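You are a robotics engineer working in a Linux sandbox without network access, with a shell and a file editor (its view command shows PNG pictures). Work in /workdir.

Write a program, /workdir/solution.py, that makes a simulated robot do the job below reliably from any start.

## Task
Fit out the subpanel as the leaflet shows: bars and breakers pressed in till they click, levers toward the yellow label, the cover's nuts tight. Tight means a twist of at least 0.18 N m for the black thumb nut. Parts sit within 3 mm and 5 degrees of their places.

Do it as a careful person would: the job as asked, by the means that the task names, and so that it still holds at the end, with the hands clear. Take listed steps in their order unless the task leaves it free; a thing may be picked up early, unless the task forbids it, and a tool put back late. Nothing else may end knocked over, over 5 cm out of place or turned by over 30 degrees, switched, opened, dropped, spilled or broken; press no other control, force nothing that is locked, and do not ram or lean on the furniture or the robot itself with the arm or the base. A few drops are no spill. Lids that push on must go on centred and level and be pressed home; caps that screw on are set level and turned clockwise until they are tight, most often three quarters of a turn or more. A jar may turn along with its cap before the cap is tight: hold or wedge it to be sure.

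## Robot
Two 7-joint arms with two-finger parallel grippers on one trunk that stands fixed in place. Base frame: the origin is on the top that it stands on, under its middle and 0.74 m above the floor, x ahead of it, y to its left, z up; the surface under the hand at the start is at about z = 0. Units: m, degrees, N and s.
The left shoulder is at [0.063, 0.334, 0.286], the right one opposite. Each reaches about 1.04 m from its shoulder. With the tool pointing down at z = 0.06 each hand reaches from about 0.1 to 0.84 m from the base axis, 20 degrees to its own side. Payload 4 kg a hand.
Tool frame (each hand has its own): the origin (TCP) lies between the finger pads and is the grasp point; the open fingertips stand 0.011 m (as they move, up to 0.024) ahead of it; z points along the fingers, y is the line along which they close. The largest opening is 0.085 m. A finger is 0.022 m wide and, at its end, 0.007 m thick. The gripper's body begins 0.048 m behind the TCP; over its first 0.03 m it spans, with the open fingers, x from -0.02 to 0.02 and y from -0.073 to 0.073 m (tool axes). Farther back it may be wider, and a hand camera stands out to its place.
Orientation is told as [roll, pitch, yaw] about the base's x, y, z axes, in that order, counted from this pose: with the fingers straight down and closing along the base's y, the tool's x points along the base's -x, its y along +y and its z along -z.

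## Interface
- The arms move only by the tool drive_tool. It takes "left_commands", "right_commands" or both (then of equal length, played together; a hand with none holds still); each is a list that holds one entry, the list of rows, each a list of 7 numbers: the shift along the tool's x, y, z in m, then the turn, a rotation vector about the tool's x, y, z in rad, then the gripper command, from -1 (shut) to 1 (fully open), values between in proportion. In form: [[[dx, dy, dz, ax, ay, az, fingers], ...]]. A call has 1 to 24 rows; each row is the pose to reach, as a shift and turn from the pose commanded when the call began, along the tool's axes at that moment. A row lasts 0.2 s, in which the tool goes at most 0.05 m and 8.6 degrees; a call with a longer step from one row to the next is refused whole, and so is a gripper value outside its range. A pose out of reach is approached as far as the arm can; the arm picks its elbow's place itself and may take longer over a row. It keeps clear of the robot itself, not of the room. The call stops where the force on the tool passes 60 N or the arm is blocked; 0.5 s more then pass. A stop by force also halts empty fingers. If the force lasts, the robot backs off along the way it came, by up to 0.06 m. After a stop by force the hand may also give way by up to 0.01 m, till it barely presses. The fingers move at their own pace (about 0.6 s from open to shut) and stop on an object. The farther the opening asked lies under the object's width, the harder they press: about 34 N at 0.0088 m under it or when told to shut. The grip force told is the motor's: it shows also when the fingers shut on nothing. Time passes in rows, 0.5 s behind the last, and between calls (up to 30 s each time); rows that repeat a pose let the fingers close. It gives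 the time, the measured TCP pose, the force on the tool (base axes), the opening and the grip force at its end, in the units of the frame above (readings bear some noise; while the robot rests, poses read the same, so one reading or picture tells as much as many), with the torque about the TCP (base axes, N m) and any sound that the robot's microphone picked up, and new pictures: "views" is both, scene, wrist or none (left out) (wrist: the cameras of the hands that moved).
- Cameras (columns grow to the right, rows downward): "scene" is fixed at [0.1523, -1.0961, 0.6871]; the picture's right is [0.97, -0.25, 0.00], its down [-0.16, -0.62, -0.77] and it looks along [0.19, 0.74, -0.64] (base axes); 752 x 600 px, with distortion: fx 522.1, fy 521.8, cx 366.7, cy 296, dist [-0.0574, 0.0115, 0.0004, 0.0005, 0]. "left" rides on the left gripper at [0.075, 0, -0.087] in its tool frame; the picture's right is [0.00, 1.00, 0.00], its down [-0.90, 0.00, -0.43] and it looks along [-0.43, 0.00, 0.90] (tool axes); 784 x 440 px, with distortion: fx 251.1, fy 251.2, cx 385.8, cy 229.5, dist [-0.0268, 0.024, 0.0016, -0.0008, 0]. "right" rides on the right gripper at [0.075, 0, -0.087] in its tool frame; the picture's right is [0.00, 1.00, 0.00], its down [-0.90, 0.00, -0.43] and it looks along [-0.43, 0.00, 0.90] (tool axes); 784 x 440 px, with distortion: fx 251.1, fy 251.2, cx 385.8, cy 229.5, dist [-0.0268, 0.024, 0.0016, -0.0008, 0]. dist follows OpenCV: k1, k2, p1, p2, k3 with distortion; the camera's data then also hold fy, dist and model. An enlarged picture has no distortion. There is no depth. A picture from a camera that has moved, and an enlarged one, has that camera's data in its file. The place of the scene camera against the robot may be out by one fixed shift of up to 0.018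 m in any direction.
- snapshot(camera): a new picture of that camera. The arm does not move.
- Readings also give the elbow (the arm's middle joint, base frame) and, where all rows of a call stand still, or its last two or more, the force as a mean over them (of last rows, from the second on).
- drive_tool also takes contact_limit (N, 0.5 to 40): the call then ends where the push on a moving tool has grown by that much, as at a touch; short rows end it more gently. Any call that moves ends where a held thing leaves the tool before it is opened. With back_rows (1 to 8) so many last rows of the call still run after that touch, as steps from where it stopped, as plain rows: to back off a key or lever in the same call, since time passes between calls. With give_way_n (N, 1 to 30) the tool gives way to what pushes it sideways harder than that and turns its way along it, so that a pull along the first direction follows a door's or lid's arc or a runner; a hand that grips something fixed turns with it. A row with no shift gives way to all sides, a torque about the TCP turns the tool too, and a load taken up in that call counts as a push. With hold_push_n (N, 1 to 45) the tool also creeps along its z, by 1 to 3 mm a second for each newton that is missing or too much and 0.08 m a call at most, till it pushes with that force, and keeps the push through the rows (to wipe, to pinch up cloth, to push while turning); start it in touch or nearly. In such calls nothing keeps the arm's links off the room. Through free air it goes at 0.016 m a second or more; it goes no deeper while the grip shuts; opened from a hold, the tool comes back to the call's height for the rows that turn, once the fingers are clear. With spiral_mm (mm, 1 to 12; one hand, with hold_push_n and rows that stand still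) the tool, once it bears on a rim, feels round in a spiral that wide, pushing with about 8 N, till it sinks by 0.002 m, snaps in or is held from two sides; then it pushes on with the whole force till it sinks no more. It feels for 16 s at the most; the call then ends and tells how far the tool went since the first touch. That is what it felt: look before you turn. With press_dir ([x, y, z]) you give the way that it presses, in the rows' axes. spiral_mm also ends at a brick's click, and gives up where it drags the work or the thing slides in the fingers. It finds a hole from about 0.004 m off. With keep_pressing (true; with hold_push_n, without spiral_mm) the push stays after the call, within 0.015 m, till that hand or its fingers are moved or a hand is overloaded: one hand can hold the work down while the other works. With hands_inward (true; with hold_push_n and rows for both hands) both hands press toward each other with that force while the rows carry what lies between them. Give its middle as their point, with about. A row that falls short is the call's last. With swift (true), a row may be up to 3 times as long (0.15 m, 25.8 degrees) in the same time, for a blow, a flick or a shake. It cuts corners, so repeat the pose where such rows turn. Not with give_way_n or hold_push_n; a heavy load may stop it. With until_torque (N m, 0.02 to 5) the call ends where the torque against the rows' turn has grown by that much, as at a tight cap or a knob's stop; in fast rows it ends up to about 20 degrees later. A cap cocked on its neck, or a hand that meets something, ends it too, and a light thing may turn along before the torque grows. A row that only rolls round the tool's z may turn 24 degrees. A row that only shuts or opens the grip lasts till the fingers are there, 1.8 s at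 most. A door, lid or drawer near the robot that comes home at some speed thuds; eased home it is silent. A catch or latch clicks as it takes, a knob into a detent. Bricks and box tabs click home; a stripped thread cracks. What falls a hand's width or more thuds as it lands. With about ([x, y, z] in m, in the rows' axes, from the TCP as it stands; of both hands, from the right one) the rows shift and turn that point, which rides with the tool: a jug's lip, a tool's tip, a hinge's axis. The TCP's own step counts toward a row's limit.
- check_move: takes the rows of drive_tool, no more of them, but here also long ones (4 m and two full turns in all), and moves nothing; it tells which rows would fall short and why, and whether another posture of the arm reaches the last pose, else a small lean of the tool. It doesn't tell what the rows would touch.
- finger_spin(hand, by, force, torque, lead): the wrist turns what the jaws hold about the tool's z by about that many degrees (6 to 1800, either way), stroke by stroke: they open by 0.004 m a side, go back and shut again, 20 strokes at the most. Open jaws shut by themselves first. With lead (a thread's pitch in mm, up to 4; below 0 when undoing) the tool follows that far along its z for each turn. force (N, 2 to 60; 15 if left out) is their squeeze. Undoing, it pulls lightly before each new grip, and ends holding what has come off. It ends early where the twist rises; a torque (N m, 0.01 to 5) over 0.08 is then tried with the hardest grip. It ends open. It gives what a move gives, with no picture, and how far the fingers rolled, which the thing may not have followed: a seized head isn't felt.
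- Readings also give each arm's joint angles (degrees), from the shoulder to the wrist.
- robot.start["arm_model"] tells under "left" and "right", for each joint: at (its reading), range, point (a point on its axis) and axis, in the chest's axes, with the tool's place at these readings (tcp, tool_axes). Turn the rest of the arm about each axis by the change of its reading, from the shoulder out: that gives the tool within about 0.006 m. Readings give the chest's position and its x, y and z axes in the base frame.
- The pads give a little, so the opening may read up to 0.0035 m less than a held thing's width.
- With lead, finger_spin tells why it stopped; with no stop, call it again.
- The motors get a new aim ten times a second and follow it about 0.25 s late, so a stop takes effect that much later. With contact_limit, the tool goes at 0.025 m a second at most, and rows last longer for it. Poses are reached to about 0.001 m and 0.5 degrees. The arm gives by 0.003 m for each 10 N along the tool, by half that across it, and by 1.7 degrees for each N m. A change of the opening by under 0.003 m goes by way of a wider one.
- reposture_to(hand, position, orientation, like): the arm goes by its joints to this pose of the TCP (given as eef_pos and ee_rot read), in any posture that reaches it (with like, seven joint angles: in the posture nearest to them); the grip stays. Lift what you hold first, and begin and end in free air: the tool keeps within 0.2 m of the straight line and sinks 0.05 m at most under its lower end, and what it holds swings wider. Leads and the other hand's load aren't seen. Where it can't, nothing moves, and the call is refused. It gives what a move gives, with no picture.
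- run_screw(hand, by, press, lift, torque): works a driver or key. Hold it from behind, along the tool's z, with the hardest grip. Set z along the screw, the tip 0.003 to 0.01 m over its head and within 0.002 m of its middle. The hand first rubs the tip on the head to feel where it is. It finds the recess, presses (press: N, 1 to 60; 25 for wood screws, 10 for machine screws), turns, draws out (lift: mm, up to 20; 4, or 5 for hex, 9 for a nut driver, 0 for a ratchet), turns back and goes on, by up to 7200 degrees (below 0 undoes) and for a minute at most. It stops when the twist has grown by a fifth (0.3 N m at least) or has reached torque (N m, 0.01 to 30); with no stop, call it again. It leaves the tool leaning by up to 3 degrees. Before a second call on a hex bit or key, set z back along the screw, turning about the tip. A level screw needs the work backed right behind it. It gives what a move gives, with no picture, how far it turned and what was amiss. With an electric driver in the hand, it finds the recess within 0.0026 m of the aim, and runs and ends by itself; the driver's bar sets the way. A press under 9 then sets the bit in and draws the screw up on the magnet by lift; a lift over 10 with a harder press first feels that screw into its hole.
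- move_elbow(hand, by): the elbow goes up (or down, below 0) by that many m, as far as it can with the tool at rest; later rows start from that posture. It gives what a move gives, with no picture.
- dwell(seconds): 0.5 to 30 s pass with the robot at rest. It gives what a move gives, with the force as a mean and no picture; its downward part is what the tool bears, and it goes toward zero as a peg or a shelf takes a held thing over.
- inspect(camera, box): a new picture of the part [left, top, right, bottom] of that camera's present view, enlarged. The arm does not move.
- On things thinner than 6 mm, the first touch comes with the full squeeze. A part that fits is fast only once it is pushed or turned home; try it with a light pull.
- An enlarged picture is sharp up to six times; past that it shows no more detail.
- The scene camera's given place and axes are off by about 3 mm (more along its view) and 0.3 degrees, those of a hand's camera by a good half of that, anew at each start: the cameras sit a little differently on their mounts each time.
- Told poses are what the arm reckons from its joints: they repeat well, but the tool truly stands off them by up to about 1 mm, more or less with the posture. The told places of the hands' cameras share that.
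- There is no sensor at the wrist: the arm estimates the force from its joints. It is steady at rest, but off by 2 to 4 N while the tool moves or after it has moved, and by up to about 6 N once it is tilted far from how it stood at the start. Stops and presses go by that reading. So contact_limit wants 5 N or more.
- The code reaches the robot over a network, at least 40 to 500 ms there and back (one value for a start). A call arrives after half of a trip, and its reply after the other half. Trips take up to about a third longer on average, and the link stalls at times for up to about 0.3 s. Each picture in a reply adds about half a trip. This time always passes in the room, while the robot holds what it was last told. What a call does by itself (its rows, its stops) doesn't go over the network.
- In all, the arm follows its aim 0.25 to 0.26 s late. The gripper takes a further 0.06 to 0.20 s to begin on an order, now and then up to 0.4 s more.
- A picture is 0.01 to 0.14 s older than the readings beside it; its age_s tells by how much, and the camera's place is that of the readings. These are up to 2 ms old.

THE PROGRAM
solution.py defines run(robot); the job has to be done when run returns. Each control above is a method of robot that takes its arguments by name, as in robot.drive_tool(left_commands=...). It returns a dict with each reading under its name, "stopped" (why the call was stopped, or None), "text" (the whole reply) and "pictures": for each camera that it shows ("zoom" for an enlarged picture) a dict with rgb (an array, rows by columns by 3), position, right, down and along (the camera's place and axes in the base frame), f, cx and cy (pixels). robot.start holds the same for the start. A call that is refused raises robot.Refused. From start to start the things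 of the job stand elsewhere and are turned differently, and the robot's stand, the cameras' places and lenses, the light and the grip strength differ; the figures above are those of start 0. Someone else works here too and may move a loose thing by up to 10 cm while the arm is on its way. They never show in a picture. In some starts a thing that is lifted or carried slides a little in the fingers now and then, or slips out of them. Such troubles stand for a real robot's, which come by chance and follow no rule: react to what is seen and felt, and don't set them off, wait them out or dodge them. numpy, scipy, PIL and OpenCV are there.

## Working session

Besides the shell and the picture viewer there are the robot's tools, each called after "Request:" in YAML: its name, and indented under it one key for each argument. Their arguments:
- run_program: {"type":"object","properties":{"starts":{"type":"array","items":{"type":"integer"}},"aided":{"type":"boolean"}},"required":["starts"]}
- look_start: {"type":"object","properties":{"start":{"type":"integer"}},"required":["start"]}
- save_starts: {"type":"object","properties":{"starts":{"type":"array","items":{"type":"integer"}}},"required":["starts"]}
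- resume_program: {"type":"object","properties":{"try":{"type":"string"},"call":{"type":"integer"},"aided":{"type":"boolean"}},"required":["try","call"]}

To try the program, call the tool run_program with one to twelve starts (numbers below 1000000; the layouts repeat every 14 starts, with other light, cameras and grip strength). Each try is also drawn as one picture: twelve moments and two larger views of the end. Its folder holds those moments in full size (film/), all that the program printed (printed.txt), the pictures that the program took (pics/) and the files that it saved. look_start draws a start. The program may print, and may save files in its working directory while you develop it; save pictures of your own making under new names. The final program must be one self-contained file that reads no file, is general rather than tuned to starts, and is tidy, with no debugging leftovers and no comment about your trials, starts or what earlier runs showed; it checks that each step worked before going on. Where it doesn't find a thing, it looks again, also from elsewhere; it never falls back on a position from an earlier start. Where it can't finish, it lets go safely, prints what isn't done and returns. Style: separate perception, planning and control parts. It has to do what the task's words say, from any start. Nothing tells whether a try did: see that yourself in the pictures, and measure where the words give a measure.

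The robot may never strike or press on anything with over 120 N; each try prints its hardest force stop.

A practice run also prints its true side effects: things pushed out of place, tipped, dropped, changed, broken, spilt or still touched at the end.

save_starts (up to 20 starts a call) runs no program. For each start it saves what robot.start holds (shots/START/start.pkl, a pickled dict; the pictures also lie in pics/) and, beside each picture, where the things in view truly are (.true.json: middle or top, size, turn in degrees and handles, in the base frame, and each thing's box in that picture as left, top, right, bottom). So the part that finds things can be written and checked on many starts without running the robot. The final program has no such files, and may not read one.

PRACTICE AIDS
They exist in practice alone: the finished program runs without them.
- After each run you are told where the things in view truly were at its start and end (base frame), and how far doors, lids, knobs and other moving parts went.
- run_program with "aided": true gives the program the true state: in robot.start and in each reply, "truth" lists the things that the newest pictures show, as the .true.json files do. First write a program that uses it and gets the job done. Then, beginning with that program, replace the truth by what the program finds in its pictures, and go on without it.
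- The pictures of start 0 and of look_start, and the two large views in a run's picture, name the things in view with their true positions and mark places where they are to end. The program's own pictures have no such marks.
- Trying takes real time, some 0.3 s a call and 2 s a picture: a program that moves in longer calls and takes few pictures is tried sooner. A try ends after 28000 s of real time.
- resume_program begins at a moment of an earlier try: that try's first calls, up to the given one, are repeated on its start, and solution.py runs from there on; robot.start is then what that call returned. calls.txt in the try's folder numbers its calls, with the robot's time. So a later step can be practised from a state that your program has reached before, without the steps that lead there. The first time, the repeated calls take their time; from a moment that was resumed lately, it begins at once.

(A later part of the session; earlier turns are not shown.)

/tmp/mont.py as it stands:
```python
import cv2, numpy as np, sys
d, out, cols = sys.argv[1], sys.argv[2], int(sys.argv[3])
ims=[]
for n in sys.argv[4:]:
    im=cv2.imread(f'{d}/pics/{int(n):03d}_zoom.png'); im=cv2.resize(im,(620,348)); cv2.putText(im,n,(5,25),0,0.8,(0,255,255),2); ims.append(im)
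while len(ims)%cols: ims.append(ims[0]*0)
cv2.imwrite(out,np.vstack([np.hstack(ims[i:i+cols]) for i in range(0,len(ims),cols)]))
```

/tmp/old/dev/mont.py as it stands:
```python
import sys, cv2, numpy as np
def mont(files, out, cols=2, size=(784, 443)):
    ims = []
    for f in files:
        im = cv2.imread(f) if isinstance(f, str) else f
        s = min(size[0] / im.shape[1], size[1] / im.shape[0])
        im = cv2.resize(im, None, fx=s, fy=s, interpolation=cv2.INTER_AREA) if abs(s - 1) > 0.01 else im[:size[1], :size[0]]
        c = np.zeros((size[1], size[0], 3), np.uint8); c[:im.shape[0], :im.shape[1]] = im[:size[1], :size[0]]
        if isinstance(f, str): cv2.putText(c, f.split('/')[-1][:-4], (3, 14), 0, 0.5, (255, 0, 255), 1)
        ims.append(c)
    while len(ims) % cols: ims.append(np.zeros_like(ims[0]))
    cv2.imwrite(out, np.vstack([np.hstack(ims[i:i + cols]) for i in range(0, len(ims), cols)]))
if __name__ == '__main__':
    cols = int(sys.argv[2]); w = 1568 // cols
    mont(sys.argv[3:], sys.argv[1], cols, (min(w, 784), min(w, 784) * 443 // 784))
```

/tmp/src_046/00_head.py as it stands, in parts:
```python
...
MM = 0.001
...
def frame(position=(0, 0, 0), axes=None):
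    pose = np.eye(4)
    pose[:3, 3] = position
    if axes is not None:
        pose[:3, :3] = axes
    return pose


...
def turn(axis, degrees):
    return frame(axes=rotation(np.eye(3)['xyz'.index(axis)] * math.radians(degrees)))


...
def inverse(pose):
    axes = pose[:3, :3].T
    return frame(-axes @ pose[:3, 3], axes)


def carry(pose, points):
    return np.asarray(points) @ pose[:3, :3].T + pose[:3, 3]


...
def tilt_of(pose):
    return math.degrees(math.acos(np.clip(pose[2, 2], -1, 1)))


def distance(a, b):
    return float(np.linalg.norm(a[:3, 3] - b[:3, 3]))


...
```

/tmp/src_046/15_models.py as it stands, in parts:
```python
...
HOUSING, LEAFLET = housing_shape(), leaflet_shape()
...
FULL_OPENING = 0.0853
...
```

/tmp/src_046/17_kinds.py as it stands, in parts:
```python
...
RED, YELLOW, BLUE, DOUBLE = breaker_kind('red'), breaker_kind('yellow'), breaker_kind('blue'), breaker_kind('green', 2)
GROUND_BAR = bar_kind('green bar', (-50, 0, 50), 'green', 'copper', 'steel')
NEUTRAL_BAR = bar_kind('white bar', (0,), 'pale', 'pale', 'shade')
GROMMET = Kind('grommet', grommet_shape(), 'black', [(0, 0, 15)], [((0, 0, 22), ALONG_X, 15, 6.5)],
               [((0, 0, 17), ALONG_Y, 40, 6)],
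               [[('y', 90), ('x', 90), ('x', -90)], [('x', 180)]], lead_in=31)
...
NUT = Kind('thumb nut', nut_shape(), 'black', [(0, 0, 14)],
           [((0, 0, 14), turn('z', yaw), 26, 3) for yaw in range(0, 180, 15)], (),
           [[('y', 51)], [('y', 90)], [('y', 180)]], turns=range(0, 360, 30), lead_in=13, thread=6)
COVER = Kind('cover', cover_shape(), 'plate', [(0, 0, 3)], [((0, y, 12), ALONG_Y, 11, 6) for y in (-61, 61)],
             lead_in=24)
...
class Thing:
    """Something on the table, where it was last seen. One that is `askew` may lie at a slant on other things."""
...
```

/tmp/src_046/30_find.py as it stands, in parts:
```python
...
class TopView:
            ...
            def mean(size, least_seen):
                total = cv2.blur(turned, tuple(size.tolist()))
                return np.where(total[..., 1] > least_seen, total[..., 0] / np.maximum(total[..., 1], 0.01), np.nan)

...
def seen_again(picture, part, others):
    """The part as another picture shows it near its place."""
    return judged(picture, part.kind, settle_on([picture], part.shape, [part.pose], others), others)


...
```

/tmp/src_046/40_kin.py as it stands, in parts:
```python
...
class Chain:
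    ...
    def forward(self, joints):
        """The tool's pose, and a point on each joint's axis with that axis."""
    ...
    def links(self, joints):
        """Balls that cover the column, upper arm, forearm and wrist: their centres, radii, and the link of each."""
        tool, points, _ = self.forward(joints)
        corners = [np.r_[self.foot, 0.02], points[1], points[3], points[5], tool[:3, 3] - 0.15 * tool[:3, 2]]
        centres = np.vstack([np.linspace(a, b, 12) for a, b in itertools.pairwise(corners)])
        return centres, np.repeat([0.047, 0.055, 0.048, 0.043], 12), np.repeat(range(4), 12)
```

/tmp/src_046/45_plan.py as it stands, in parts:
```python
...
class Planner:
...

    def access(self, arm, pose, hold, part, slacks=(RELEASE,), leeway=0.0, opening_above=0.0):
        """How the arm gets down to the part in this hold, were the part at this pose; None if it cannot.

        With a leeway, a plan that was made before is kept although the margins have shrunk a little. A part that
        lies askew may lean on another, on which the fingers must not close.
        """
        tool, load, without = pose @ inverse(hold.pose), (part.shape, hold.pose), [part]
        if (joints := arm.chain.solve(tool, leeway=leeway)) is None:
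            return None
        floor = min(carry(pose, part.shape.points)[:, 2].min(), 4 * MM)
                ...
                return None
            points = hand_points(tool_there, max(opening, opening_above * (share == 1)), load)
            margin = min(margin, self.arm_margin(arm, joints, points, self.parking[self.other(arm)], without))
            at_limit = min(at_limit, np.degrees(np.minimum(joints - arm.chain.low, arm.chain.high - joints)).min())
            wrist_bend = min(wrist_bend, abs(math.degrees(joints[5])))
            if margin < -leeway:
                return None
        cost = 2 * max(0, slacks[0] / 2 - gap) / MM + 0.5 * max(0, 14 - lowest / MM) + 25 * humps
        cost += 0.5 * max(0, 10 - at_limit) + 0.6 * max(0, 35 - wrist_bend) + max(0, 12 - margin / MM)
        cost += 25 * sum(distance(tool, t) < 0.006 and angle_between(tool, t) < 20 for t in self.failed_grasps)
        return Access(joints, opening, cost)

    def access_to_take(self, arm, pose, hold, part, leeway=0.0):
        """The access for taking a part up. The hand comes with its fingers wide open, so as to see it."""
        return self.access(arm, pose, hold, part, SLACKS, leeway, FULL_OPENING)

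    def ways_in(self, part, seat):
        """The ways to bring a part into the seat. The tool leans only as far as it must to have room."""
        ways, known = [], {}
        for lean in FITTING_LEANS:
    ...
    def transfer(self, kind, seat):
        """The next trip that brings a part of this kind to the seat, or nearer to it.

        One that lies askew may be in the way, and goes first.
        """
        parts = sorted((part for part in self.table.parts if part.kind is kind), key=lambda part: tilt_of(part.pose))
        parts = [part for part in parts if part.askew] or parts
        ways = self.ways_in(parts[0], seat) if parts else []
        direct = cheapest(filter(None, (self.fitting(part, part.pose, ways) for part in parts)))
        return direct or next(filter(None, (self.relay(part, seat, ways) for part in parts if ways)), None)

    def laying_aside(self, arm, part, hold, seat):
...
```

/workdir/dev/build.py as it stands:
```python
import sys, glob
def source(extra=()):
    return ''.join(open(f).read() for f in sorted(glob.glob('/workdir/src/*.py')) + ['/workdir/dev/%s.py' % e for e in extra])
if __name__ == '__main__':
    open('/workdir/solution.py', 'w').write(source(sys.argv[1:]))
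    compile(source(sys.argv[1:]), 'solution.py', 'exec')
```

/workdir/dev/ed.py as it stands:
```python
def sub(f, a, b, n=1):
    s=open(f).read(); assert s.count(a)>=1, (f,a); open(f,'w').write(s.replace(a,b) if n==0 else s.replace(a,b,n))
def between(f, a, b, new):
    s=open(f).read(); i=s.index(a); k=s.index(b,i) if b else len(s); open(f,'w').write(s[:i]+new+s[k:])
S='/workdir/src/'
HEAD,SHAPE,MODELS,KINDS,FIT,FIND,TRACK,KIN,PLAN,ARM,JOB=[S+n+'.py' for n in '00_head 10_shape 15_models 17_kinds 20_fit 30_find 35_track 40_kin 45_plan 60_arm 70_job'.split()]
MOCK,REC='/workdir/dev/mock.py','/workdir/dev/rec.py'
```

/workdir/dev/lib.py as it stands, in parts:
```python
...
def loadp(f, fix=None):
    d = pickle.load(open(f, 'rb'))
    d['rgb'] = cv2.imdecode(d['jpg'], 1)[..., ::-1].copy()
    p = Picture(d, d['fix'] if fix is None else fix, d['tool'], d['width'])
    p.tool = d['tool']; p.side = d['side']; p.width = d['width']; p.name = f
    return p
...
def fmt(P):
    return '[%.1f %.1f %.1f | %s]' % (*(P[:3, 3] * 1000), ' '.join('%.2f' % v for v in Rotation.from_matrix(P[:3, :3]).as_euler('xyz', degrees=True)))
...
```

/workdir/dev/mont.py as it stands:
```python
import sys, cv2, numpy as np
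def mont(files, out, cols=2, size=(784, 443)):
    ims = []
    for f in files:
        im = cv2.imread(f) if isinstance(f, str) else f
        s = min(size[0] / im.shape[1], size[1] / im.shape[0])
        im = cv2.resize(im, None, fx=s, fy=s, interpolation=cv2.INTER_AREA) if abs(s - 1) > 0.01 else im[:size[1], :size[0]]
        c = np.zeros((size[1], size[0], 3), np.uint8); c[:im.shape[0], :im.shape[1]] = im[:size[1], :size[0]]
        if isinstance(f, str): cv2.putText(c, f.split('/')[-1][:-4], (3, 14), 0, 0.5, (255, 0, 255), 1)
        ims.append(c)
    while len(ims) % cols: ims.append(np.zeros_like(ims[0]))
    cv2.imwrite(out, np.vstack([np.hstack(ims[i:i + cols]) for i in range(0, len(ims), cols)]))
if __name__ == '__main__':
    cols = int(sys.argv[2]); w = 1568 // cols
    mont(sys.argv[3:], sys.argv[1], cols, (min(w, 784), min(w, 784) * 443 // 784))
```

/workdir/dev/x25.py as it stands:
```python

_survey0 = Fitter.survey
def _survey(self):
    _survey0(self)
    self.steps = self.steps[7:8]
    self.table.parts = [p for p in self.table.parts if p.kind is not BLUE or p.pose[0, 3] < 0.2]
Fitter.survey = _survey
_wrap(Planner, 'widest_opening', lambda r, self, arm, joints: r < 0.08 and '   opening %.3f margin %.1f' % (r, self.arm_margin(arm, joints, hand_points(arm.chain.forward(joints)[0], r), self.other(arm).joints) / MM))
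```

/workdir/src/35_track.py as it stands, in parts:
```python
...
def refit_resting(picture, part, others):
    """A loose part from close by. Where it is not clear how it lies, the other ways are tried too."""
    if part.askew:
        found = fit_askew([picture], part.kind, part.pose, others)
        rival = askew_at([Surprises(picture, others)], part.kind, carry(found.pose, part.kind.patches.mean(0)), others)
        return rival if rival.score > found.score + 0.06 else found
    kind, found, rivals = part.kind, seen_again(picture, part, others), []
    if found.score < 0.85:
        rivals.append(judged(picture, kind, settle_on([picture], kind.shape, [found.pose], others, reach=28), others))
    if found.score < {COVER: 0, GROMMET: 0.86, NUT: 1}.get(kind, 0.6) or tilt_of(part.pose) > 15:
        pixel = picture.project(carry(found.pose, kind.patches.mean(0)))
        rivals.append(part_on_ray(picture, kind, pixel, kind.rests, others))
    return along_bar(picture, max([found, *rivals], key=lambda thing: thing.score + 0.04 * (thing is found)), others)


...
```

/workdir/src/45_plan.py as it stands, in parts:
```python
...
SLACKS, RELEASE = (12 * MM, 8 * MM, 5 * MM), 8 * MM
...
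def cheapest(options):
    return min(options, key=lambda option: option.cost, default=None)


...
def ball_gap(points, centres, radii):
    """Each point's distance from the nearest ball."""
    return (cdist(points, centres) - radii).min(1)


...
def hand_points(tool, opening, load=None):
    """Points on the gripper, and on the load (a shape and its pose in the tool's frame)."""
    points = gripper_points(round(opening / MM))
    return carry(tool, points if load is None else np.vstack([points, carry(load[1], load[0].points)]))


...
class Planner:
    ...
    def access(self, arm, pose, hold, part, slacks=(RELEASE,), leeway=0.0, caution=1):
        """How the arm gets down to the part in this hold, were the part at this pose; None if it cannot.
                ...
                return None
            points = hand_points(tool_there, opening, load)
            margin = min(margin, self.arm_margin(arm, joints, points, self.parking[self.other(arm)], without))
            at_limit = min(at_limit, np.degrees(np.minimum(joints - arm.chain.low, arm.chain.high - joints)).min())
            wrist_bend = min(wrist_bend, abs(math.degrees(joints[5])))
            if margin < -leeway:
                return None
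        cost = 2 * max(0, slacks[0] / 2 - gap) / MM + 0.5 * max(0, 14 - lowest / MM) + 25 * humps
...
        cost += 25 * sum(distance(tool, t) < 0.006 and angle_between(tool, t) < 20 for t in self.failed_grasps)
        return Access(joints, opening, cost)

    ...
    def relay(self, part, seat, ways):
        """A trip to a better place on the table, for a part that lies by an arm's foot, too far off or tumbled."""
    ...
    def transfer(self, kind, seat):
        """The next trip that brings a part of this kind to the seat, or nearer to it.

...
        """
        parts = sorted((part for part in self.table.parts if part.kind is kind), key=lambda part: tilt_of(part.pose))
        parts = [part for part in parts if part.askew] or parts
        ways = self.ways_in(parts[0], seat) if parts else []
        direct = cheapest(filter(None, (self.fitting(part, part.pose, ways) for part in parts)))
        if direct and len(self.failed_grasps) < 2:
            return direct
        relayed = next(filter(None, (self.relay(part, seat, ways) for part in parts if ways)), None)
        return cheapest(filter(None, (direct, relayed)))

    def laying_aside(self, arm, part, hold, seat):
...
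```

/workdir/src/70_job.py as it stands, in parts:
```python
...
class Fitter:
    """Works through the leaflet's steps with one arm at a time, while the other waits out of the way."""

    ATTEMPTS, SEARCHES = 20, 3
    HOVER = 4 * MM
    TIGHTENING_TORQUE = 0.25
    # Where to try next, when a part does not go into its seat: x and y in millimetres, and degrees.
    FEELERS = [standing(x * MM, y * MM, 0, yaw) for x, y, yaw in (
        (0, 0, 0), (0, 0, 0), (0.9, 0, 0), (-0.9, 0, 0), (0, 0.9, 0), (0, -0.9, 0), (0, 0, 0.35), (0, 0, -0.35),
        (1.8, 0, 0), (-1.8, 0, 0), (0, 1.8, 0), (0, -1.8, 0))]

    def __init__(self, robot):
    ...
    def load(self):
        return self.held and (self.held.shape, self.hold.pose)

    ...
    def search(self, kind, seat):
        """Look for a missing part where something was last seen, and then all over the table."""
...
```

```bash
cd /workdir; sed -E 's/([0-9]\.[0-9])[0-9]{6,}(e-?[0-9]+)?/\1/g' runs/042_start110/printed.txt | cut -c1-420 | grep -v "^-\?[0-9]*\.[0-9] \[" | tail; cd dev; python3 -W ignore - <<'E'
from lib import *
s = pickle.load(open('/workdir/runs/048_start111/state0000.pkl', 'rb'))
class R:
    start = dict(start(13), **s['start']); Refused = Exception
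f = Fitter(R); f.table.housing = Thing(HOUSING, s['housing']); P_ = f.planner
arm = f.arms[1]
for q in ([80.6, 38.9, -1.1, 69.4, 0.1, 71.7, -53.6], [81.4, 42.5, 0.5, 64.2, -0.4, 73.2, -72.6], [81.8, 43.1, 0.0, 63.7, -0.0, 73.1, -73.4], [74.2, 47.8, 0.0, 55.4, -13.7, 83.0, -63.4]):
    q = np.radians(q); T = arm.chain.forward(q)[0]
    c, r, l = f.arms[0].chain.links(P_.parking[f.arms[0]])
    print(fmt(T), ['%.1f' % ((ball_gap(hand_points(T, w), c, r).min() - 0.015) / MM) for w in (0.085, 0.06, 0.04, 0.02)], 'sub %.1f' % ((ball_gap(hand_points(T, 0.085)[::3], c, r).min() - 0.015) / MM), 'column in tool', (carry(inverse(T), np.r_[f.arms[0].chain.foot, T[2, 3] + 0.05]) / MM).round())
E
```

```text
 130 c1 joints [array([-71.,   8.,   2., 100.,  -0.,  73., -47.]), array([ 70.,  58.,  -1.,  47., -31.,  71., -78.])] [148.1 374.0 162.0 | -171.7 29.4 -14.6] margin 0.0
 130 c2 0.085 {'stopped': None, 'text': "right hand would fall short: row 1 (row 1: the arm would meet the robot's body; short by 0.007 m and 14.0 degrees; no clear posture reaches the last pose from here)", 'right hand would fall short': "row 1 (row 1: the arm would meet the robot's body; short by 0.007 m and 14.0 degrees; no clear posture reaches the last pose from here)"}
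 130 c3 0.02 {'stopped': None, 'text': "right hand would fall short: row 1 (row 1: the arm would meet the robot's body; short by 0.007 m and 14.0 degrees; no clear posture reaches the last pose from here)", 'right hand would fall short': "row 1 (row 1: the arm would meet the robot's body; short by 0.007 m and 14.0 degrees; no clear posture reaches the last pose from here)"}
 192 c154 went True [105.5 214.1 160.0 | 179.8 7.2 -108.3]
 194 c155 closed
 194 c156 right hand would fall short: row 1 (row 1: the arm would meet the other arm; short by 0.12 m and 60.0 degrees; another posture of the arm reaches the last pose)
 195 c157 went True [105.4 214.1 160.0 | 179.8 7.2 -108.3]
[141.8 226.6 205.5 | -179.64 0.47 27.87] ['-2.9', '0.7', '2.7', '4.6'] sub -2.2 column in tool [ -24. -130.  -49.]
[148.5 249.4 196.3 | -179.89 0.01 8.30] ['6.2', '9.6', '10.4', '11.3'] sub 6.5 column in tool [-76. -93. -50.]
[142.7 253.3 192.9 | -179.90 -0.03 8.38] ['-0.1', '3.8', '4.7', '5.5'] sub 0.6 column in tool [-70. -88. -50.]
[148.4 254.5 197.8 | -179.78 14.83 8.39] ['14.3', '16.6', '19.5', '19.7'] sub 14.3 column in tool [-87. -88. -28.]
```

```bash
cd /workdir; cp /tmp/src_046/45_plan.py /tmp/src_046/70_job.py src/; cd dev; python3 - <<'E'
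from ed import *
sub(PLAN, """leeway=0.0, opening_above=0.0):
""", """leeway=0.0, opening_above=0.0, caution=1):
""")
sub(PLAN, """max(0, 35 - wrist_bend) + max(0, 12 - margin / MM)""", """max(0, 35 - wrist_bend) + caution * max(0, 12 - margin / MM)""")
sub(PLAN, """        \"\"\"The access for taking a part up. The hand comes with its fingers wide open, so as to see it.\"\"\"
        return self.access(arm, pose, hold, part, SLACKS, leeway, FULL_OPENING)
""", """        \"\"\"The access for taking a part up. The hand comes with its fingers wide open, so as to see it.

        With each grasp that has failed, keeping away from the robot itself counts for more.
        \"\"\"
        return self.access(arm, pose, hold, part, SLACKS, leeway, FULL_OPENING, 1 + 3 * len(self.failed_grasps))
""")
sub(PLAN, """        One that lies askew may be in the way, and goes first.
""", """        One that lies askew may be in the way, and goes first. After failed grasps, a detour is weighed too.
""")
sub(PLAN, """        return direct or next(filter(None, (self.relay(part, seat, ways) for part in parts if ways)), None)
""", """        if direct and len(self.failed_grasps) < 2:
            return direct
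        relayed = next(filter(None, (self.relay(part, seat, ways) for part in parts if ways)), None)
        return cheapest(filter(None, (direct, relayed)))
""")
E
sed -i '/widest_opening/d' x25.py; awk 'length>120' ../src/*.py; diff -r /tmp/src_046 ../src
(REFUSE=6 OMP_NUM_THREADS=1 timeout 400 python3 -W ignore mock.py 0 13 7 | grep -v "'seat'" > /tmp/a.txt &  REFUSE=6 OMP_NUM_THREADS=1 timeout 400 python3 -W ignore mock.py 0 5 8 | grep -v "'seat'" > /tmp/b.txt; wait); cat /tmp/a.txt /tmp/b.txt
```

```text
diff -r /tmp/src_046/45_plan.py ../src/45_plan.py
231c231
<     def access(self, arm, pose, hold, part, slacks=(RELEASE,), leeway=0.0, opening_above=0.0):
---
>     def access(self, arm, pose, hold, part, slacks=(RELEASE,), leeway=0.0, opening_above=0.0, caution=1):
266c266
<         cost += 0.5 * max(0, 10 - at_limit) + 0.6 * max(0, 35 - wrist_bend) + max(0, 12 - margin / MM)
---
>         cost += 0.5 * max(0, 10 - at_limit) + 0.6 * max(0, 35 - wrist_bend) + caution * max(0, 12 - margin / MM)
271,272c271,275
<         """The access for taking a part up. The hand comes with its fingers wide open, so as to see it."""
<         return self.access(arm, pose, hold, part, SLACKS, leeway, FULL_OPENING)
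---
>         """The access for taking a part up. The hand comes with its fingers wide open, so as to see it.
> 
>         With each grasp that has failed, keeping away from the robot itself counts for more.
>         """
>         return self.access(arm, pose, hold, part, SLACKS, leeway, FULL_OPENING, 1 + 3 * len(self.failed_grasps))
396c399
<         One that lies askew may be in the way, and goes first.
---
>         One that lies askew may be in the way, and goes first. After failed grasps, a detour is weighed too.
402c405,408
<         return direct or next(filter(None, (self.relay(part, seat, ways) for part in parts if ways)), None)
---
>         if direct and len(self.failed_grasps) < 2:
>             return direct
>         relayed = next(filter(None, (self.relay(part, seat, ways) for part in parts if ways)), None)
>         return cheapest(filter(None, (direct, relayed)))
layout 13
    42 green bar ('left', 'relay [401.0 34.5 0.0 | 0.00 0.00 -90.00]', 'hold 15 cost 70') 2.8s
    69 green bar ('left', 'relay [302.0 241.5 0.0 | 0.00 0.00 -60.00]', 'hold 15 cost 64') 1.4s
yellow breaker: it does not sit in the fingers as it should
yellow breaker: it does not sit in the fingers as it should
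yellow breaker: it does not sit in the fingers as it should
yellow breaker: it does not sit in the fingers as it should
yellow breaker: it does not sit in the fingers as it should
yellow breaker: it does not sit in the fingers as it should
yellow breaker: it does not sit in the fingers as it should
yellow breaker: it does not sit in the fingers as it should
   !! t=733 part on housing (limit 8)
   !! t=734 part on housing (limit 16)
   !! t=735 part on housing (limit 24)
yellow breaker: it does not sit in the fingers as it should
yellow breaker: it does not sit in the fingers as it should
yellow breaker: it does not sit in the fingers as it should
yellow breaker: it does not sit in the fingers as it should
yellow breaker: it does not sit in the fingers as it should
yellow breaker: it does not sit in the fingers as it should
yellow breaker: it does not sit in the fingers as it should
yellow breaker: it does not sit in the fingers as it should
yellow breaker: it does not sit in the fingers as it should
yellow breaker: it does not sit in the fingers as it should
yellow breaker: it does not sit in the fingers as it should
yellow breaker: it does not sit in the fingers as it should
Stopped: the yellow breaker could not be fitted. Not done: yellow breaker, blue breaker, red breaker, blue breaker, yellow breaker, grommet, grommet, cover, thumb nut, thumb nut.
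== layout 13 done 4 sim 1287 calls 685 pics 137 real 143 ['part on housing (limit 8)', 'part on housing (limit 16)', 'part on housing (limit 24)']
layout 7
   143 green breaker ('left', 'relay [392.0 319.5 0.0 | 0.00 0.00 -90.00]', 'hold 6 cost 34') 1.5s
   533 grommet ('left', 'relay [311.0 310.5 0.0 | 0.00 0.00 150.00]', 'hold 8 cost 61') 2.2s
   678 thumb nut ('left', 'relay [392.0 319.5 0.0 | 0.00 0.00 0.00]', 'hold 6 cost 58') 10.3s
   863 thumb nut ('left', 'relay [149.0 -67.5 0.0 | 0.00 0.00 -30.00]', 'hold 3 cost 31') 9.9s
thumb nut: it lies otherwise than it seemed
   867 thumb nut ('left', 'relay [149.0 -67.5 0.0 | 0.00 0.00 0.00]', 'hold 2 cost 35') 9.5s
The subpanel is fitted out.
== layout 7 done 14 sim 1061 calls 562 pics 98 real 126 []
layout 5
   351 blue breaker ('left', 'relay [293.0 430.5 0.0 | 0.00 0.00 90.00]', 'hold 6 cost 51') 1.5s
   478 grommet ('left', 'relay [356.0 439.5 0.0 | 0.00 0.00 120.00]', 'hold 8 cost 52') 2.3s
   556 grommet ('left', 'relay [203.0 115.5 0.0 | 0.00 0.00 30.00]', 'hold 8 cost 51') 2.4s
The subpanel is fitted out.
== layout 5 done 14 sim 983 calls 528 pics 90 real 93 []
layout 8
   319 red breaker ('left', 'relay [311.0 328.5 0.0 | 0.00 0.00 60.00]', 'hold 7 cost 48') 2.5s
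   482 grommet ('left', 'relay [311.0 328.5 0.0 | 0.00 0.00 90.00]', 'hold 3 cost 55') 1.7s
   845 thumb nut ('left', 'relay [383.0 328.5 0.0 | 0.00 0.00 30.00]', 'hold 6 cost 43') 6.8s
The subpanel is fitted out.
== layout 8 done 14 sim 1040 calls 546 pics 96 real 108 []
```

```bash
cd /workdir/dev; sed -i 's/^    ATTEMPTS, SEARCHES = 20, 3/    ATTEMPTS, SEARCHES = 20, 3/' ../src/70_job.py; (REC=13 N=5 REFUSE=6 OMP_NUM_THREADS=1 timeout 75 python3 -W ignore mock.py 0 13 > /tmp/a.txt; ) ; grep -n "yellow" -A9 /tmp/a.txt | sed -n 1,90p | cut -c1-170
```

```text
12:        yellow breaker [435.2 176.9 2.9 | 0.0 -0.0 148.0] 0.94
13:        yellow breaker [407.2 552.1 2.5 | 0.0 0.0 22.5] 0.80
14-        grommet [326.8 447.2 2.5 | -0.0 0.0 -6.1] 0.96
15-        grommet [434.0 290.3 2.3 | -0.0 0.0 123.8] 0.96
16-        thumb nut [496.5 167.8 2.1 | 0.0 -0.0 -5.4] 0.95
17-        thumb nut [335.8 346.6 2.2 | 0.0 0.0 -5.4] 0.94
18-        white bar [341.7 -372.7 2.5 | 0.0 0.0 5.9] 0.98 (17.6s)
19-  42 c21 == green bar ('left', '[151.2 421.1 4.0 | -0.0 0.0 -8.0]', 'relay [401.0 34.5 0.0 | 0.0 0.0 -90.0]', 'hold 15 cost 70') (2.6s)
20-    42 green bar ('left', 'relay [401.0 34.5 0.0 | 0.00 0.00 -90.00]', 'hold 15 cost 70') 2.6s
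21-  69 c33 calib p9 [241.0 -29.0 -0.5 | 0.0 -0.0 93.2] 1.00 fix [ 2.7 -5.9  2.9] [-0.    0.34 -0.07] (1.3s)
22-  69 c33 label -1.00 
--
90: 308 c155 == yellow breaker ('left', '[407.2 552.1 2.5 | 0.0 0.0 22.5]', 'seat', 'hold 0 cost 17') 
91:   308 yellow breaker ('left', 'seat', 'hold 0 cost 17') 0.3s
92- 319 c159    resting p37 [411.9 556.4 -0.3 | -0.0 0.0 22.2] d [6.0 2.1 -2.8 | -0.0 0.0 -0.3] 0.66 
93- 326 c162    closer p38 [411.9 556.3 -0.5 | -0.0 -0.0 22.2] d [-0.0 -0.0 -0.2 | -0.0 -0.0 0.0] 0.68 
94- 334 c166    picked w 49.8 (49.8) off [-0.0 0.0 -0.0 | 0.0 0.0 0.0] 
95- 342 c170    held p39 [0.1 -0.3 -0.0 | 0.0 -0.2 0.0] 0.50 
96- 342 c170    housing p39 [-0.0 0.6 0.0 | 0.0 -0.0 -0.0] 0.99 
97- 348 c173    held p40 [0.1 -0.3 -0.0 | 0.1 -0.0 -0.0] 0.35 
98:yellow breaker: it does not sit in the fingers as it should
99- 355 c177    held p41 [-0.0 -0.3 -0.0 | 0.0 0.1 0.0] 0.55 
100- 365 c181      drive_tool 6 stopped: force | heard: None | F [0, 0, 0] z 61.6 w 49.8 
101: 368 c183 == yellow breaker ('left', '[329.0 187.5 0.0 | 0.0 0.0 -90.0]', 'seat', 'hold 0 cost 14') 
102:   368 yellow breaker ('left', 'seat', 'hold 0 cost 14') 0.2s
103- 370 c186    resting p42 [329.1 187.5 -0.6 | -0.0 0.0 -90.0] d [-0.0 0.1 -0.6 | -0.0 0.0 -0.0] 0.66 
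104- 377 c189    closer p43 [329.1 187.5 -0.6 | -0.0 0.1 -90.0] d [-0.0 0.0 0.1 | 0.0 0.0 0.0] 0.68 
105- 386 c193    picked w 49.8 (49.8) off [0.0 0.0 0.0 | 0.0 0.0 0.0] (1.1s)
106- 390 c196    held p44 [0.1 -0.3 0.0 | 0.0 -0.1 0.0] 0.48 
107- 390 c196    housing p44 [-0.0 -0.0 0.0 | -0.0 0.0 -0.0] 0.99 
108- 396 c199    held p45 [0.0 -0.3 -0.0 | 0.1 -0.1 0.0] 0.35 
109:yellow breaker: it does not sit in the fingers as it should
110- 402 c203    held p46 [-0.0 -0.4 -0.0 | 0.0 0.1 -0.1] 0.55 
111- 412 c207      drive_tool 6 stopped: force | heard: None | F [0, 0, 0] z 61.6 w 49.8 
112: 416 c209 == yellow breaker ('left', '[329.0 187.5 0.0 | 0.0 0.0 -90.0]', 'seat', 'hold 0 cost 14') 
113:   416 yellow breaker ('left', 'seat', 'hold 0 cost 14') 0.2s
114- 418 c212    resting p47 [329.0 187.6 -0.6 | -0.0 0.0 -90.0] d [-0.1 0.0 -0.6 | -0.0 0.0 0.0] 0.66 
115- 425 c215    closer p48 [329.0 187.6 -0.6 | -0.0 0.1 -90.0] d [-0.0 -0.0 0.0 | -0.0 0.0 -0.0] 0.68 
116- 433 c219    picked w 49.8 (49.8) off [-0.0 0.0 -0.0 | 0.0 0.0 0.0] (1.1s)
117- 437 c222    held p49 [0.2 -0.3 0.0 | 0.0 -0.2 0.1] 0.48 
118- 437 c222    housing p49 [-0.0 -0.0 0.0 | -0.0 0.0 0.0] 0.99 
119- 443 c225    held p50 [0.1 -0.2 -0.1 | 0.1 -0.1 0.1] 0.35 
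120:yellow breaker: it does not sit in the fingers as it should
121- 450 c229    held p51 [0.0 -0.4 -0.0 | 0.0 0.0 0.0] 0.55 
122- 460 c233      drive_tool 6 stopped: force | heard: None | F [0, 0, 0] z 61.6 w 49.8 
123: 463 c235 == yellow breaker ('left', '[329.0 187.5 0.0 | 0.0 0.0 -90.0]', 'seat', 'hold 0 cost 14') 
124:   463 yellow breaker ('left', 'seat', 'hold 0 cost 14') 0.2s
125- 466 c238    resting p52 [329.0 187.5 -0.5 | -0.0 0.0 -90.0] d [-0.0 -0.0 -0.5 | -0.0 0.0 -0.0] 0.66 
126- 473 c241    closer p53 [329.0 187.5 -0.6 | -0.0 0.0 -90.0] d [-0.0 -0.0 -0.1 | -0.0 0.0 -0.0] 0.68 
127- 481 c245    picked w 49.8 (49.8) off [-0.0 0.0 -0.0 | 0.0 0.0 0.0] (1.0s)
128- 485 c248    held p54 [0.2 -0.4 0.0 | 0.0 -0.2 0.0] 0.50 
129- 485 c248    housing p54 [0.0 0.0 -0.0 | -0.0 -0.0 0.0] 0.99 
130- 491 c251    held p55 [0.1 -0.3 -0.0 | 0.1 -0.0 0.0] 0.35 
131:yellow breaker: it does not sit in the fingers as it should
132- 497 c255    held p56 [0.2 -0.3 0.0 | 0.0 -0.1 0.2] 0.55 
133- 507 c259      drive_tool 6 stopped: force | heard: None | F [0, 0, 0] z 61.6 w 49.8 
134: 511 c261 == yellow breaker ('left', '[329.0 187.5 0.0 | 0.0 0.0 -90.0]', 'seat', 'hold 0 cost 14') 
135:   511 yellow breaker ('left', 'seat', 'hold 0 cost 14') 0.2s
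136- 513 c264    resting p57 [329.0 187.6 -0.6 | -0.0 0.0 -89.8] d [-0.1 0.0 -0.6 | -0.0 0.0 0.2] 0.66 
137- 520 c267    closer p58 [329.0 187.6 -0.5 | -0.0 0.0 -89.8] d [0.0 -0.0 0.0 | -0.0 0.0 -0.0] 0.68 
138- 529 c271    picked w 49.8 (49.8) off [-0.1 0.0 0.0 | 0.0 0.0 0.0] 
139- 532 c274    held p59 [0.2 -0.4 -0.0 | 0.0 -0.2 0.1] 0.49 
140- 532 c274    housing p59 [0.0 -0.0 0.0 | 0.0 -0.0 -0.0] 0.99 
141- 539 c277    held p60 [0.2 -0.3 -0.1 | 0.1 -0.0 0.1] 0.35 
142:yellow breaker: it does not sit in the fingers as it should
143- 545 c281    held p61 [0.0 -0.4 -0.0 | 0.0 0.1 -0.0] 0.55 
144- 555 c285      drive_tool 6 stopped: force | heard: None | F [0, 0, 0] z 61.6 w 49.8 
145: 558 c287 == yellow breaker ('left', '[329.0 187.5 0.0 | 0.0 0.0 -90.0]', 'seat', 'hold 0 cost 14') 
146:   558 yellow breaker ('left', 'seat', 'hold 0 cost 14') 0.2s
147- 561 c290    resting p62 [329.0 187.5 -0.5 | -0.0 0.0 -90.0] d [-0.0 0.0 -0.5 | -0.0 0.0 -0.0] 0.66 
```

```bash
cd /workdir/dev; grep -n "^def seen_again" -A14 ../src/*.py | cut -d- -f3-; grep -n "^def judged" -A16 ../src/*.py| cut -d- -f3-; grep -n "^def settle_on" -A22 ../src/*.py| cut -d- -f3-;  grep -n "^def part_on_ray" -A22 ../src/*.py| cut -d- -f3-; grep -n "^class Kind" -A45 ../src/*.py | cut -d- -f3-; ls -d ../runs/*/p001.pkl | wc -l; for d in ../runs/*/; do n=$(grep -A3 "== .* breaker" $d/printed.txt 2>/dev/null | grep -c "resting p"); [ -f $d/p001.pkl ] && [ $n -gt 0 ] && echo -n "$(basename $d):$n "; done
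```

```text
../src/30_find.py:173:def seen_again(picture, part, others):
    """The part as another picture shows it near its place."""
    return judged(picture, part.kind, settle_on([picture], part.shape, [part.pose], others), others)


def along_bar(picture, part, others):
    """A lying bar looks much the same when it is shifted by the spacing of its screws: the best of these places."""
    if part.kind not in (GROUND_BAR, NEUTRAL_BAR) or abs(part.pose[2, 0]) > 0.9:
        return part
    poses = (part.pose @ shift(x=i * SCREW_SPACING * MM) for i in range(-3, 4))
    fits = (refine([picture], part.shape, pose, spreads(2, 2, 1.5, 0.1, 0.1, 2), others) for pose in poses)
    return max((judged(picture, part.kind, fit, others) for fit in fits), key=lambda thing: thing.score)


def part_on_ray(picture, kind, pixel, rests, others, level=0.002):
../src/30_find.py:163:def judged(picture, kind, fit, others):
    score = fit.score ** 0.65 * colour_agreement(picture, kind, fit.pose, others) ** 0.35
    return Thing(kind.shape, fit.pose, kind, score)


def in_plain_view(picture, point, others):
    depth = cast([*others, *picture.hand], picture.eye, unit(point - picture.eye)[None])[0][0]
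    return depth > np.linalg.norm(point - picture.eye) and picture.holds(picture.project(point), 25)


def seen_again(picture, part, others):
    """The part as another picture shows it near its place."""
    return judged(picture, part.kind, settle_on([picture], part.shape, [part.pose], others), others)


def along_bar(picture, part, others):
    """A lying bar looks much the same when it is shifted by the spacing of its screws: the best of these places."""
../src/30_find.py:80:def settle_on(pictures, shape, guesses, others=(), reach=10, turn_reach=6):
    """The best fit near any of the guesses for something that rests on the table or on a tray."""
    grid = twists(x=(reach, 2), y=(reach, 2), rz=(turn_reach, min(turn_reach, math.degrees(0.002 / shape.radius))))
    fits = sorted((vote(pictures, shape, guess, grid, others) for guess in guesses), key=lambda f: -f.score)
    fits = [refine(pictures, shape, fit.pose, spreads(4, 4, 1.5, 0.1, 0.1, 6), others) for fit in fits[:2]]
    return max(fits, key=lambda f: f.score, default=Fit(np.eye(4), 0.0))


def find_large(pictures, shape, guesses):
    """The best fit in the two nearest views; as two cameras need not agree, it is judged in each view alone."""
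    fits = [settle_on(best_views(pictures, guess[:3, 3], 2), shape, [guess], reach=16, turn_reach=4)
            for guess in guesses]
    best = max(fits, key=lambda f: f.score)
    alone = [settle_on([picture], shape, [best.pose], turn_reach=1)
             for picture in best_views(pictures, best.pose[:3, 3], 2)]
    return Fit(best.pose, max([best.score, sum(fit.score for fit in alone) / 2]))


def find_housing(pictures, shape=HOUSING):
    """By its grey box or its dark row of slots. Which way round it stands is left open."""
    guesses = TopView(pictures, 0.06).slabs(paleness, 0.31, 0.194)
    guesses += TopView(pictures, 0.034).slabs(darkness, 0.2115, 0.086)
    if shape is not HOUSING:
../src/30_find.py:187:def part_on_ray(picture, kind, pixel, rests, others, level=0.002):
    """The best fit of a part that has a patch of its telling colour at this pixel."""
    found = []
    for rest, first in itertools.product(rests, (0, 180)):
        span = 360 // len(kind.turns) if abs(rest[2, 2]) > 0.99 else 360
        if first >= span:
            continue
        guesses = []
        for patch, yaw in itertools.product(kind.patches, range(first, min(first + 180, span), 20)):
            pose = standing(0, 0, level, yaw) @ rest
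            centre = carry(pose, patch)
            guesses.append(shift(*(picture.on_level(pixel, centre[2])[0] - centre)) @ pose)
        fit = settle_on([picture], kind.shape, guesses, others, reach=min(12, kind.shape.radius / MM / 4),
                        turn_reach=10)
        found.append(along_bar(picture, judged(picture, kind, fit, others), others))
    return max(found, key=lambda t: t.score)


def blobs(picture, colour, others):
    """The middles of the patches of a colour that have a part's size and that no known thing explains."""
    pixels_per_mm = picture.focal[0] * MM / (picture.eye[2] - 0.03)
    mask = (picture.colours[colour] & ~picture.shown(others)).astype(np.uint8)
    outlines = cv2.findContours(mask, cv2.RETR_LIST, cv2.CHAIN_APPROX_SIMPLE)[0]
../src/17_kinds.py:8:class Kind:
    """What is known of a sort of part beforehand. Lengths are given in millimetres.

    `mark` is the colour that gives it away and `patches` are where that shows. `grips` serve for fitting it and
    `spare_grips` for moving it about. `tumbles` are the turns from upright in which it can lie, in groups: the later
    the group, the more trips it can take to right it. `turns` are those in which it fits its seat. It begins to engage
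    `lead_in` over its seat, and is lowered that far `aside` of its neighbour.
    """

    def __init__(self, name, shape, mark, patches, grips, spare_grips=(), tumbles=(), turns=(0, 180), clicks=False,
                 lead_in=0, aside=0, thread=0):
        self.name, self.shape, self.mark, self.turns, self.clicks = name, shape, mark, turns, clicks
        self.patches = np.array(patches) * MM
        self.lead_in, self.aside, self.thread = lead_in * MM, aside * MM, thread * MM
        self.grips, self.spare_grips = ([Grip(np.array(c) * MM, facing, w * MM, b * MM) for c, facing, w, b in group]
                                        for group in (grips, spare_grips))
        self.rest_groups = [[self.resting(turn(*tumble)) for tumble in group] for group in ([('x', 0)], *tumbles)]
        self.rests = sum(self.rest_groups, [])

    def resting(self, pose):
        middle = carry(pose, self.shape.middle)
        return shift(-middle[0], -middle[1], -carry(pose, self.shape.points)[:, 2].min()) @ pose

    def rest_of(self, pose):
        """The rest that is most like the way a part so posed lies."""
        return max(self.rests,
                   key=lambda rest: rest[2, :3] @ pose[2, :3] + 2 * rest[2, 2] * pose[2, 2] - rest[2, 2] ** 2)

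    def better_rests(self, rest):
        return sum(itertools.takewhile(lambda group: not any(other is rest for other in group), self.rest_groups), [])

    def nearest_alike(self, pose, earlier):
        """Of the poses in which the part looks the same as in this one, the nearest to an earlier pose."""
        alike = (pose @ turn('z', degrees) for degrees in (range(360) if self.thread else self.turns))
        return min(alike, key=lambda other: angle_between(other, earlier))


def breaker_kind(colour, poles=1):
    across = 24.5 + (poles - 1) * SLOT_PITCH
    return Kind(f'{colour} breaker', breaker_shape(colour, poles), colour, [(0, -3, 50)],
                [((0, 0, 48), ALONG_Y, 49.8, 7)],
                [((0, 0, 42), ALONG_X, across, 10), ((0, 0, 22), ALONG_X, across, 8), ((0, 0, 22), ALONG_Y, 75, 8)],
                [[('y', 90), ('y', -90), ('x', 90), ('x', -90)]], turns=(0,), clicks=True, lead_in=9, aside=1.5)


def bar_kind(name, patches, *materials):
81
017_start3:18 022_start49:4 023_start44:4 023_start46:2 023_start48:2 023_start54:2 023_start55:2 024_start56:16 024_start58:16 024_start59:18 024_start60:16 024_start62:14 024_start63:16 024_start68:14 029_start71:14 029_start72:16 029_start74:18 029_start75:16 029_start76:14 029_start77:16 029_start78:20 030_start73:13 030_start79:8 030_start80:7 030_start81:8 030_start82:7 030_start83:8 030_start84:7 030_start86:8 032_start16:14 032_start3:11 033_start21:7 033_start3:6 035_start14:2 035_start21:3 035_start4:4 049_start111:2 
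```

```bash
cd /workdir/dev; cat > t_flip.py <<'E'
from lib import *
KINDS = dict(RED=RED, YELLOW=YELLOW, BLUE=BLUE, DOUBLE=DOUBLE, GROUND_BAR=GROUND_BAR, NEUTRAL_BAR=NEUTRAL_BAR, GROMMET=GROMMET, NUT=NUT, COVER=COVER)
BY = {k.name: k for k in KINDS.values()}
rows = []
for d in sys.argv[1:]:
    kind = None; seen = set()
    for line in open(d + '/printed.txt' if 'mock' not in d else '/tmp/a.txt'):
        m = re.search(r'== (\w+ \w+|grommet|cover)', line)
        if m: kind = BY.get(m.group(1))
        m = re.search(r'resting p(\d+) \[([-\d. ]+)\| ([-\d. ]+)\]', line)
        if not m or kind is None or kind.turns != (0,) or m.group(1) in seen: continue
        seen.add(m.group(1))
        if len(seen) > 8: break
        f = '%s/p%03d.pkl' % (d, int(m.group(1)))
        try: pic = loadp(f); st = pickle.load(open(f, 'rb'))['state']
        except Exception as e: continue
        pose = frame(np.array(m.group(2).split(), float) * MM, Rotation.from_euler('xyz', np.array(m.group(3).split(), float), degrees=True).as_matrix())
        if tilt_of(pose) > 15: continue
        others = [(HOUSING, st['housing'])] + [(KINDS[k].shape, p) for k, p in st['parts'] if distance(p, pose) > 0.02]
        t0 = time.time()
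        a, b = (seen_again(pic, Thing(kind.shape, p, kind), others) for p in (pose, pose @ turn('z', 180)))
        rows.append((a.score - b.score, a.score, b.score, f[-22:], time.time() - t0))
rows.sort()
print(len(rows), 'median diff %.2f' % np.median([r[0] for r in rows]), 'time %.2f' % np.mean([r[4] for r in rows]))
for r in rows[:10] + rows[-2:]: print('%.2f %.2f %.2f %s' % r[:4])
print('right', np.percentile([r[1] for r in rows], [0, 5, 50, 100]).round(2), 'flipped', np.percentile([r[2] for r in rows], [0, 50, 95, 100]).round(2))
E
(OMP_NUM_THREADS=1 timeout 200 python3 -W ignore t_flip.py ../runs/030_* ../runs/032_* ../runs/033_* ../runs/049_* > /tmp/c.txt & OMP_NUM_THREADS=1 timeout 200 python3 -W ignore t_flip.py ../runs/029_* ../runs/mock13 > /tmp/d.txt; wait); cat /tmp/c.txt /tmp/d.txt
```

```text
89 median diff 0.26 time 0.12
0.22 0.84 0.61 ns/033_start3/p053.pkl
0.23 0.86 0.64 s/030_start83/p059.pkl
0.23 0.94 0.71 s/030_start81/p030.pkl
0.24 0.94 0.70 s/030_start79/p056.pkl
0.24 0.92 0.68 s/033_start21/p066.pkl
0.24 0.87 0.63 s/030_start84/p058.pkl
0.24 0.94 0.69 s/030_start80/p030.pkl
0.24 0.94 0.70 s/030_start84/p038.pkl
0.24 0.92 0.68 s/030_start81/p043.pkl
0.24 0.93 0.69 s/030_start82/p056.pkl
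0.39 0.94 0.55 s/033_start21/p048.pkl
0.40 0.94 0.54 ns/032_start3/p027.pkl
right [0.78 0.85 0.92 0.97] flipped [0.47 0.64 0.7  0.72]
64 median diff 0.26 time 0.12
-0.32 0.66 0.98 ./runs/mock13/p037.pkl
-0.32 0.66 0.98 ./runs/mock13/p057.pkl
-0.32 0.66 0.98 ./runs/mock13/p052.pkl
-0.32 0.66 0.98 ./runs/mock13/p047.pkl
-0.31 0.66 0.98 ./runs/mock13/p062.pkl
-0.31 0.66 0.98 ./runs/mock13/p042.pkl
0.12 0.92 0.80 s/029_start72/p021.pkl
0.22 0.91 0.69 s/029_start75/p030.pkl
0.24 0.88 0.65 s/029_start71/p030.pkl
0.24 0.95 0.72 s/029_start75/p031.pkl
0.36 0.99 0.63 ./runs/mock13/p027.pkl
0.39 0.92 0.53 s/029_start74/p026.pkl
right [0.66 0.66 0.93 0.99] flipped [0.53 0.67 0.98 0.98]
```

```bash
cd /workdir/dev; python3 - <<'E'
from ed import *
sub(TRACK, """    if found.score < {COVER: 0, GROMMET""", """    if 180 not in kind.turns:
        rivals.append(seen_again(picture, Thing(kind.shape, found.pose @ turn('z', 180), kind), others))
    if found.score < {COVER: 0, GROMMET""")
E
grep -n "turns=" ../src/17_kinds.py; awk 'length>120' ../src/*.py
(REFUSE=6 OMP_NUM_THREADS=1 timeout 300 python3 -W ignore mock.py 0 13 | grep -v "'seat'" > /tmp/a.txt &  REFUSE=6 OMP_NUM_THREADS=1 timeout 300 python3 -W ignore mock.py 0.06 12 | grep -v "'seat'" > /tmp/b.txt; wait); cat /tmp/a.txt /tmp/b.txt | cut -c1-200; cd ..; python3 dev/build.py
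```

```text
17:    def __init__(self, name, shape, mark, patches, grips, spare_grips=(), tumbles=(), turns=(0, 180), clicks=False,
50:                [[('y', 90), ('y', -90), ('x', 90), ('x', -90)]], turns=(0,), clicks=True, lead_in=9, aside=1.5)
70:           [[('y', 51)], [('y', 90)], [('y', 180)]], turns=range(0, 360, 30), lead_in=13, thread=6)
layout 13
    42 green bar ('left', 'relay [401.0 34.5 0.0 | 0.00 0.00 -90.00]', 'hold 15 cost 70') 2.7s
    69 green bar ('left', 'relay [302.0 241.5 0.0 | 0.00 0.00 -60.00]', 'hold 15 cost 64') 1.2s
yellow breaker: it lies otherwise than it seemed
   449 blue breaker ('left', 'relay [419.0 -28.5 0.0 | 0.00 0.00 -60.00]', 'hold 7 cost 37') 5.0s
The subpanel is fitted out.
== layout 13 done 14 sim 1032 calls 534 pics 93 real 102 []
layout 12
    42 green bar ('right', 'relay [194.0 115.5 0.0 | 0.00 0.00 120.00]', 'hold 15 cost 66') 3.7s
    59 green bar ('right', 'relay [194.0 115.5 0.0 | 0.00 0.00 120.00]', 'hold 15 cost 42') 1.9s
   !! t=103 moved green bar to [187.0 67.1 0.3 | 0.21 -0.22 90.06]
   487 grommet ('left', 'relay [347.0 403.5 0.0 | 0.00 0.00 120.00]', 'hold 4 cost 51') 2.1s
   !! t=663 moved thumb nut to [318.1 516.4 4.0 | 0.00 0.00 81.85]
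   819 thumb nut ('left', 'relay [194.0 115.5 0.0 | 0.00 0.00 -150.00]', 'hold 6 cost 43') 15.3s
The subpanel is fitted out.
== layout 12 done 14 sim 1050 calls 546 pics 95 real 125 ['moved green bar to [187.0 67.1 0.3 | 0.21 -0.22 90.06]', 'moved thumb nut to [318.1 516.4 4.0 | 0.00 0.00 81.85]']
```

```bash
cd /workdir; cp solution.py /tmp/sol_050.py; rm -rf /tmp/src_050; cp -r src /tmp/src_050; grep -c "pickle" solution.py; md5sum solution.py
```

```text
0
f8b9687454b2804746ea21a0e6052fff  solution.py
```

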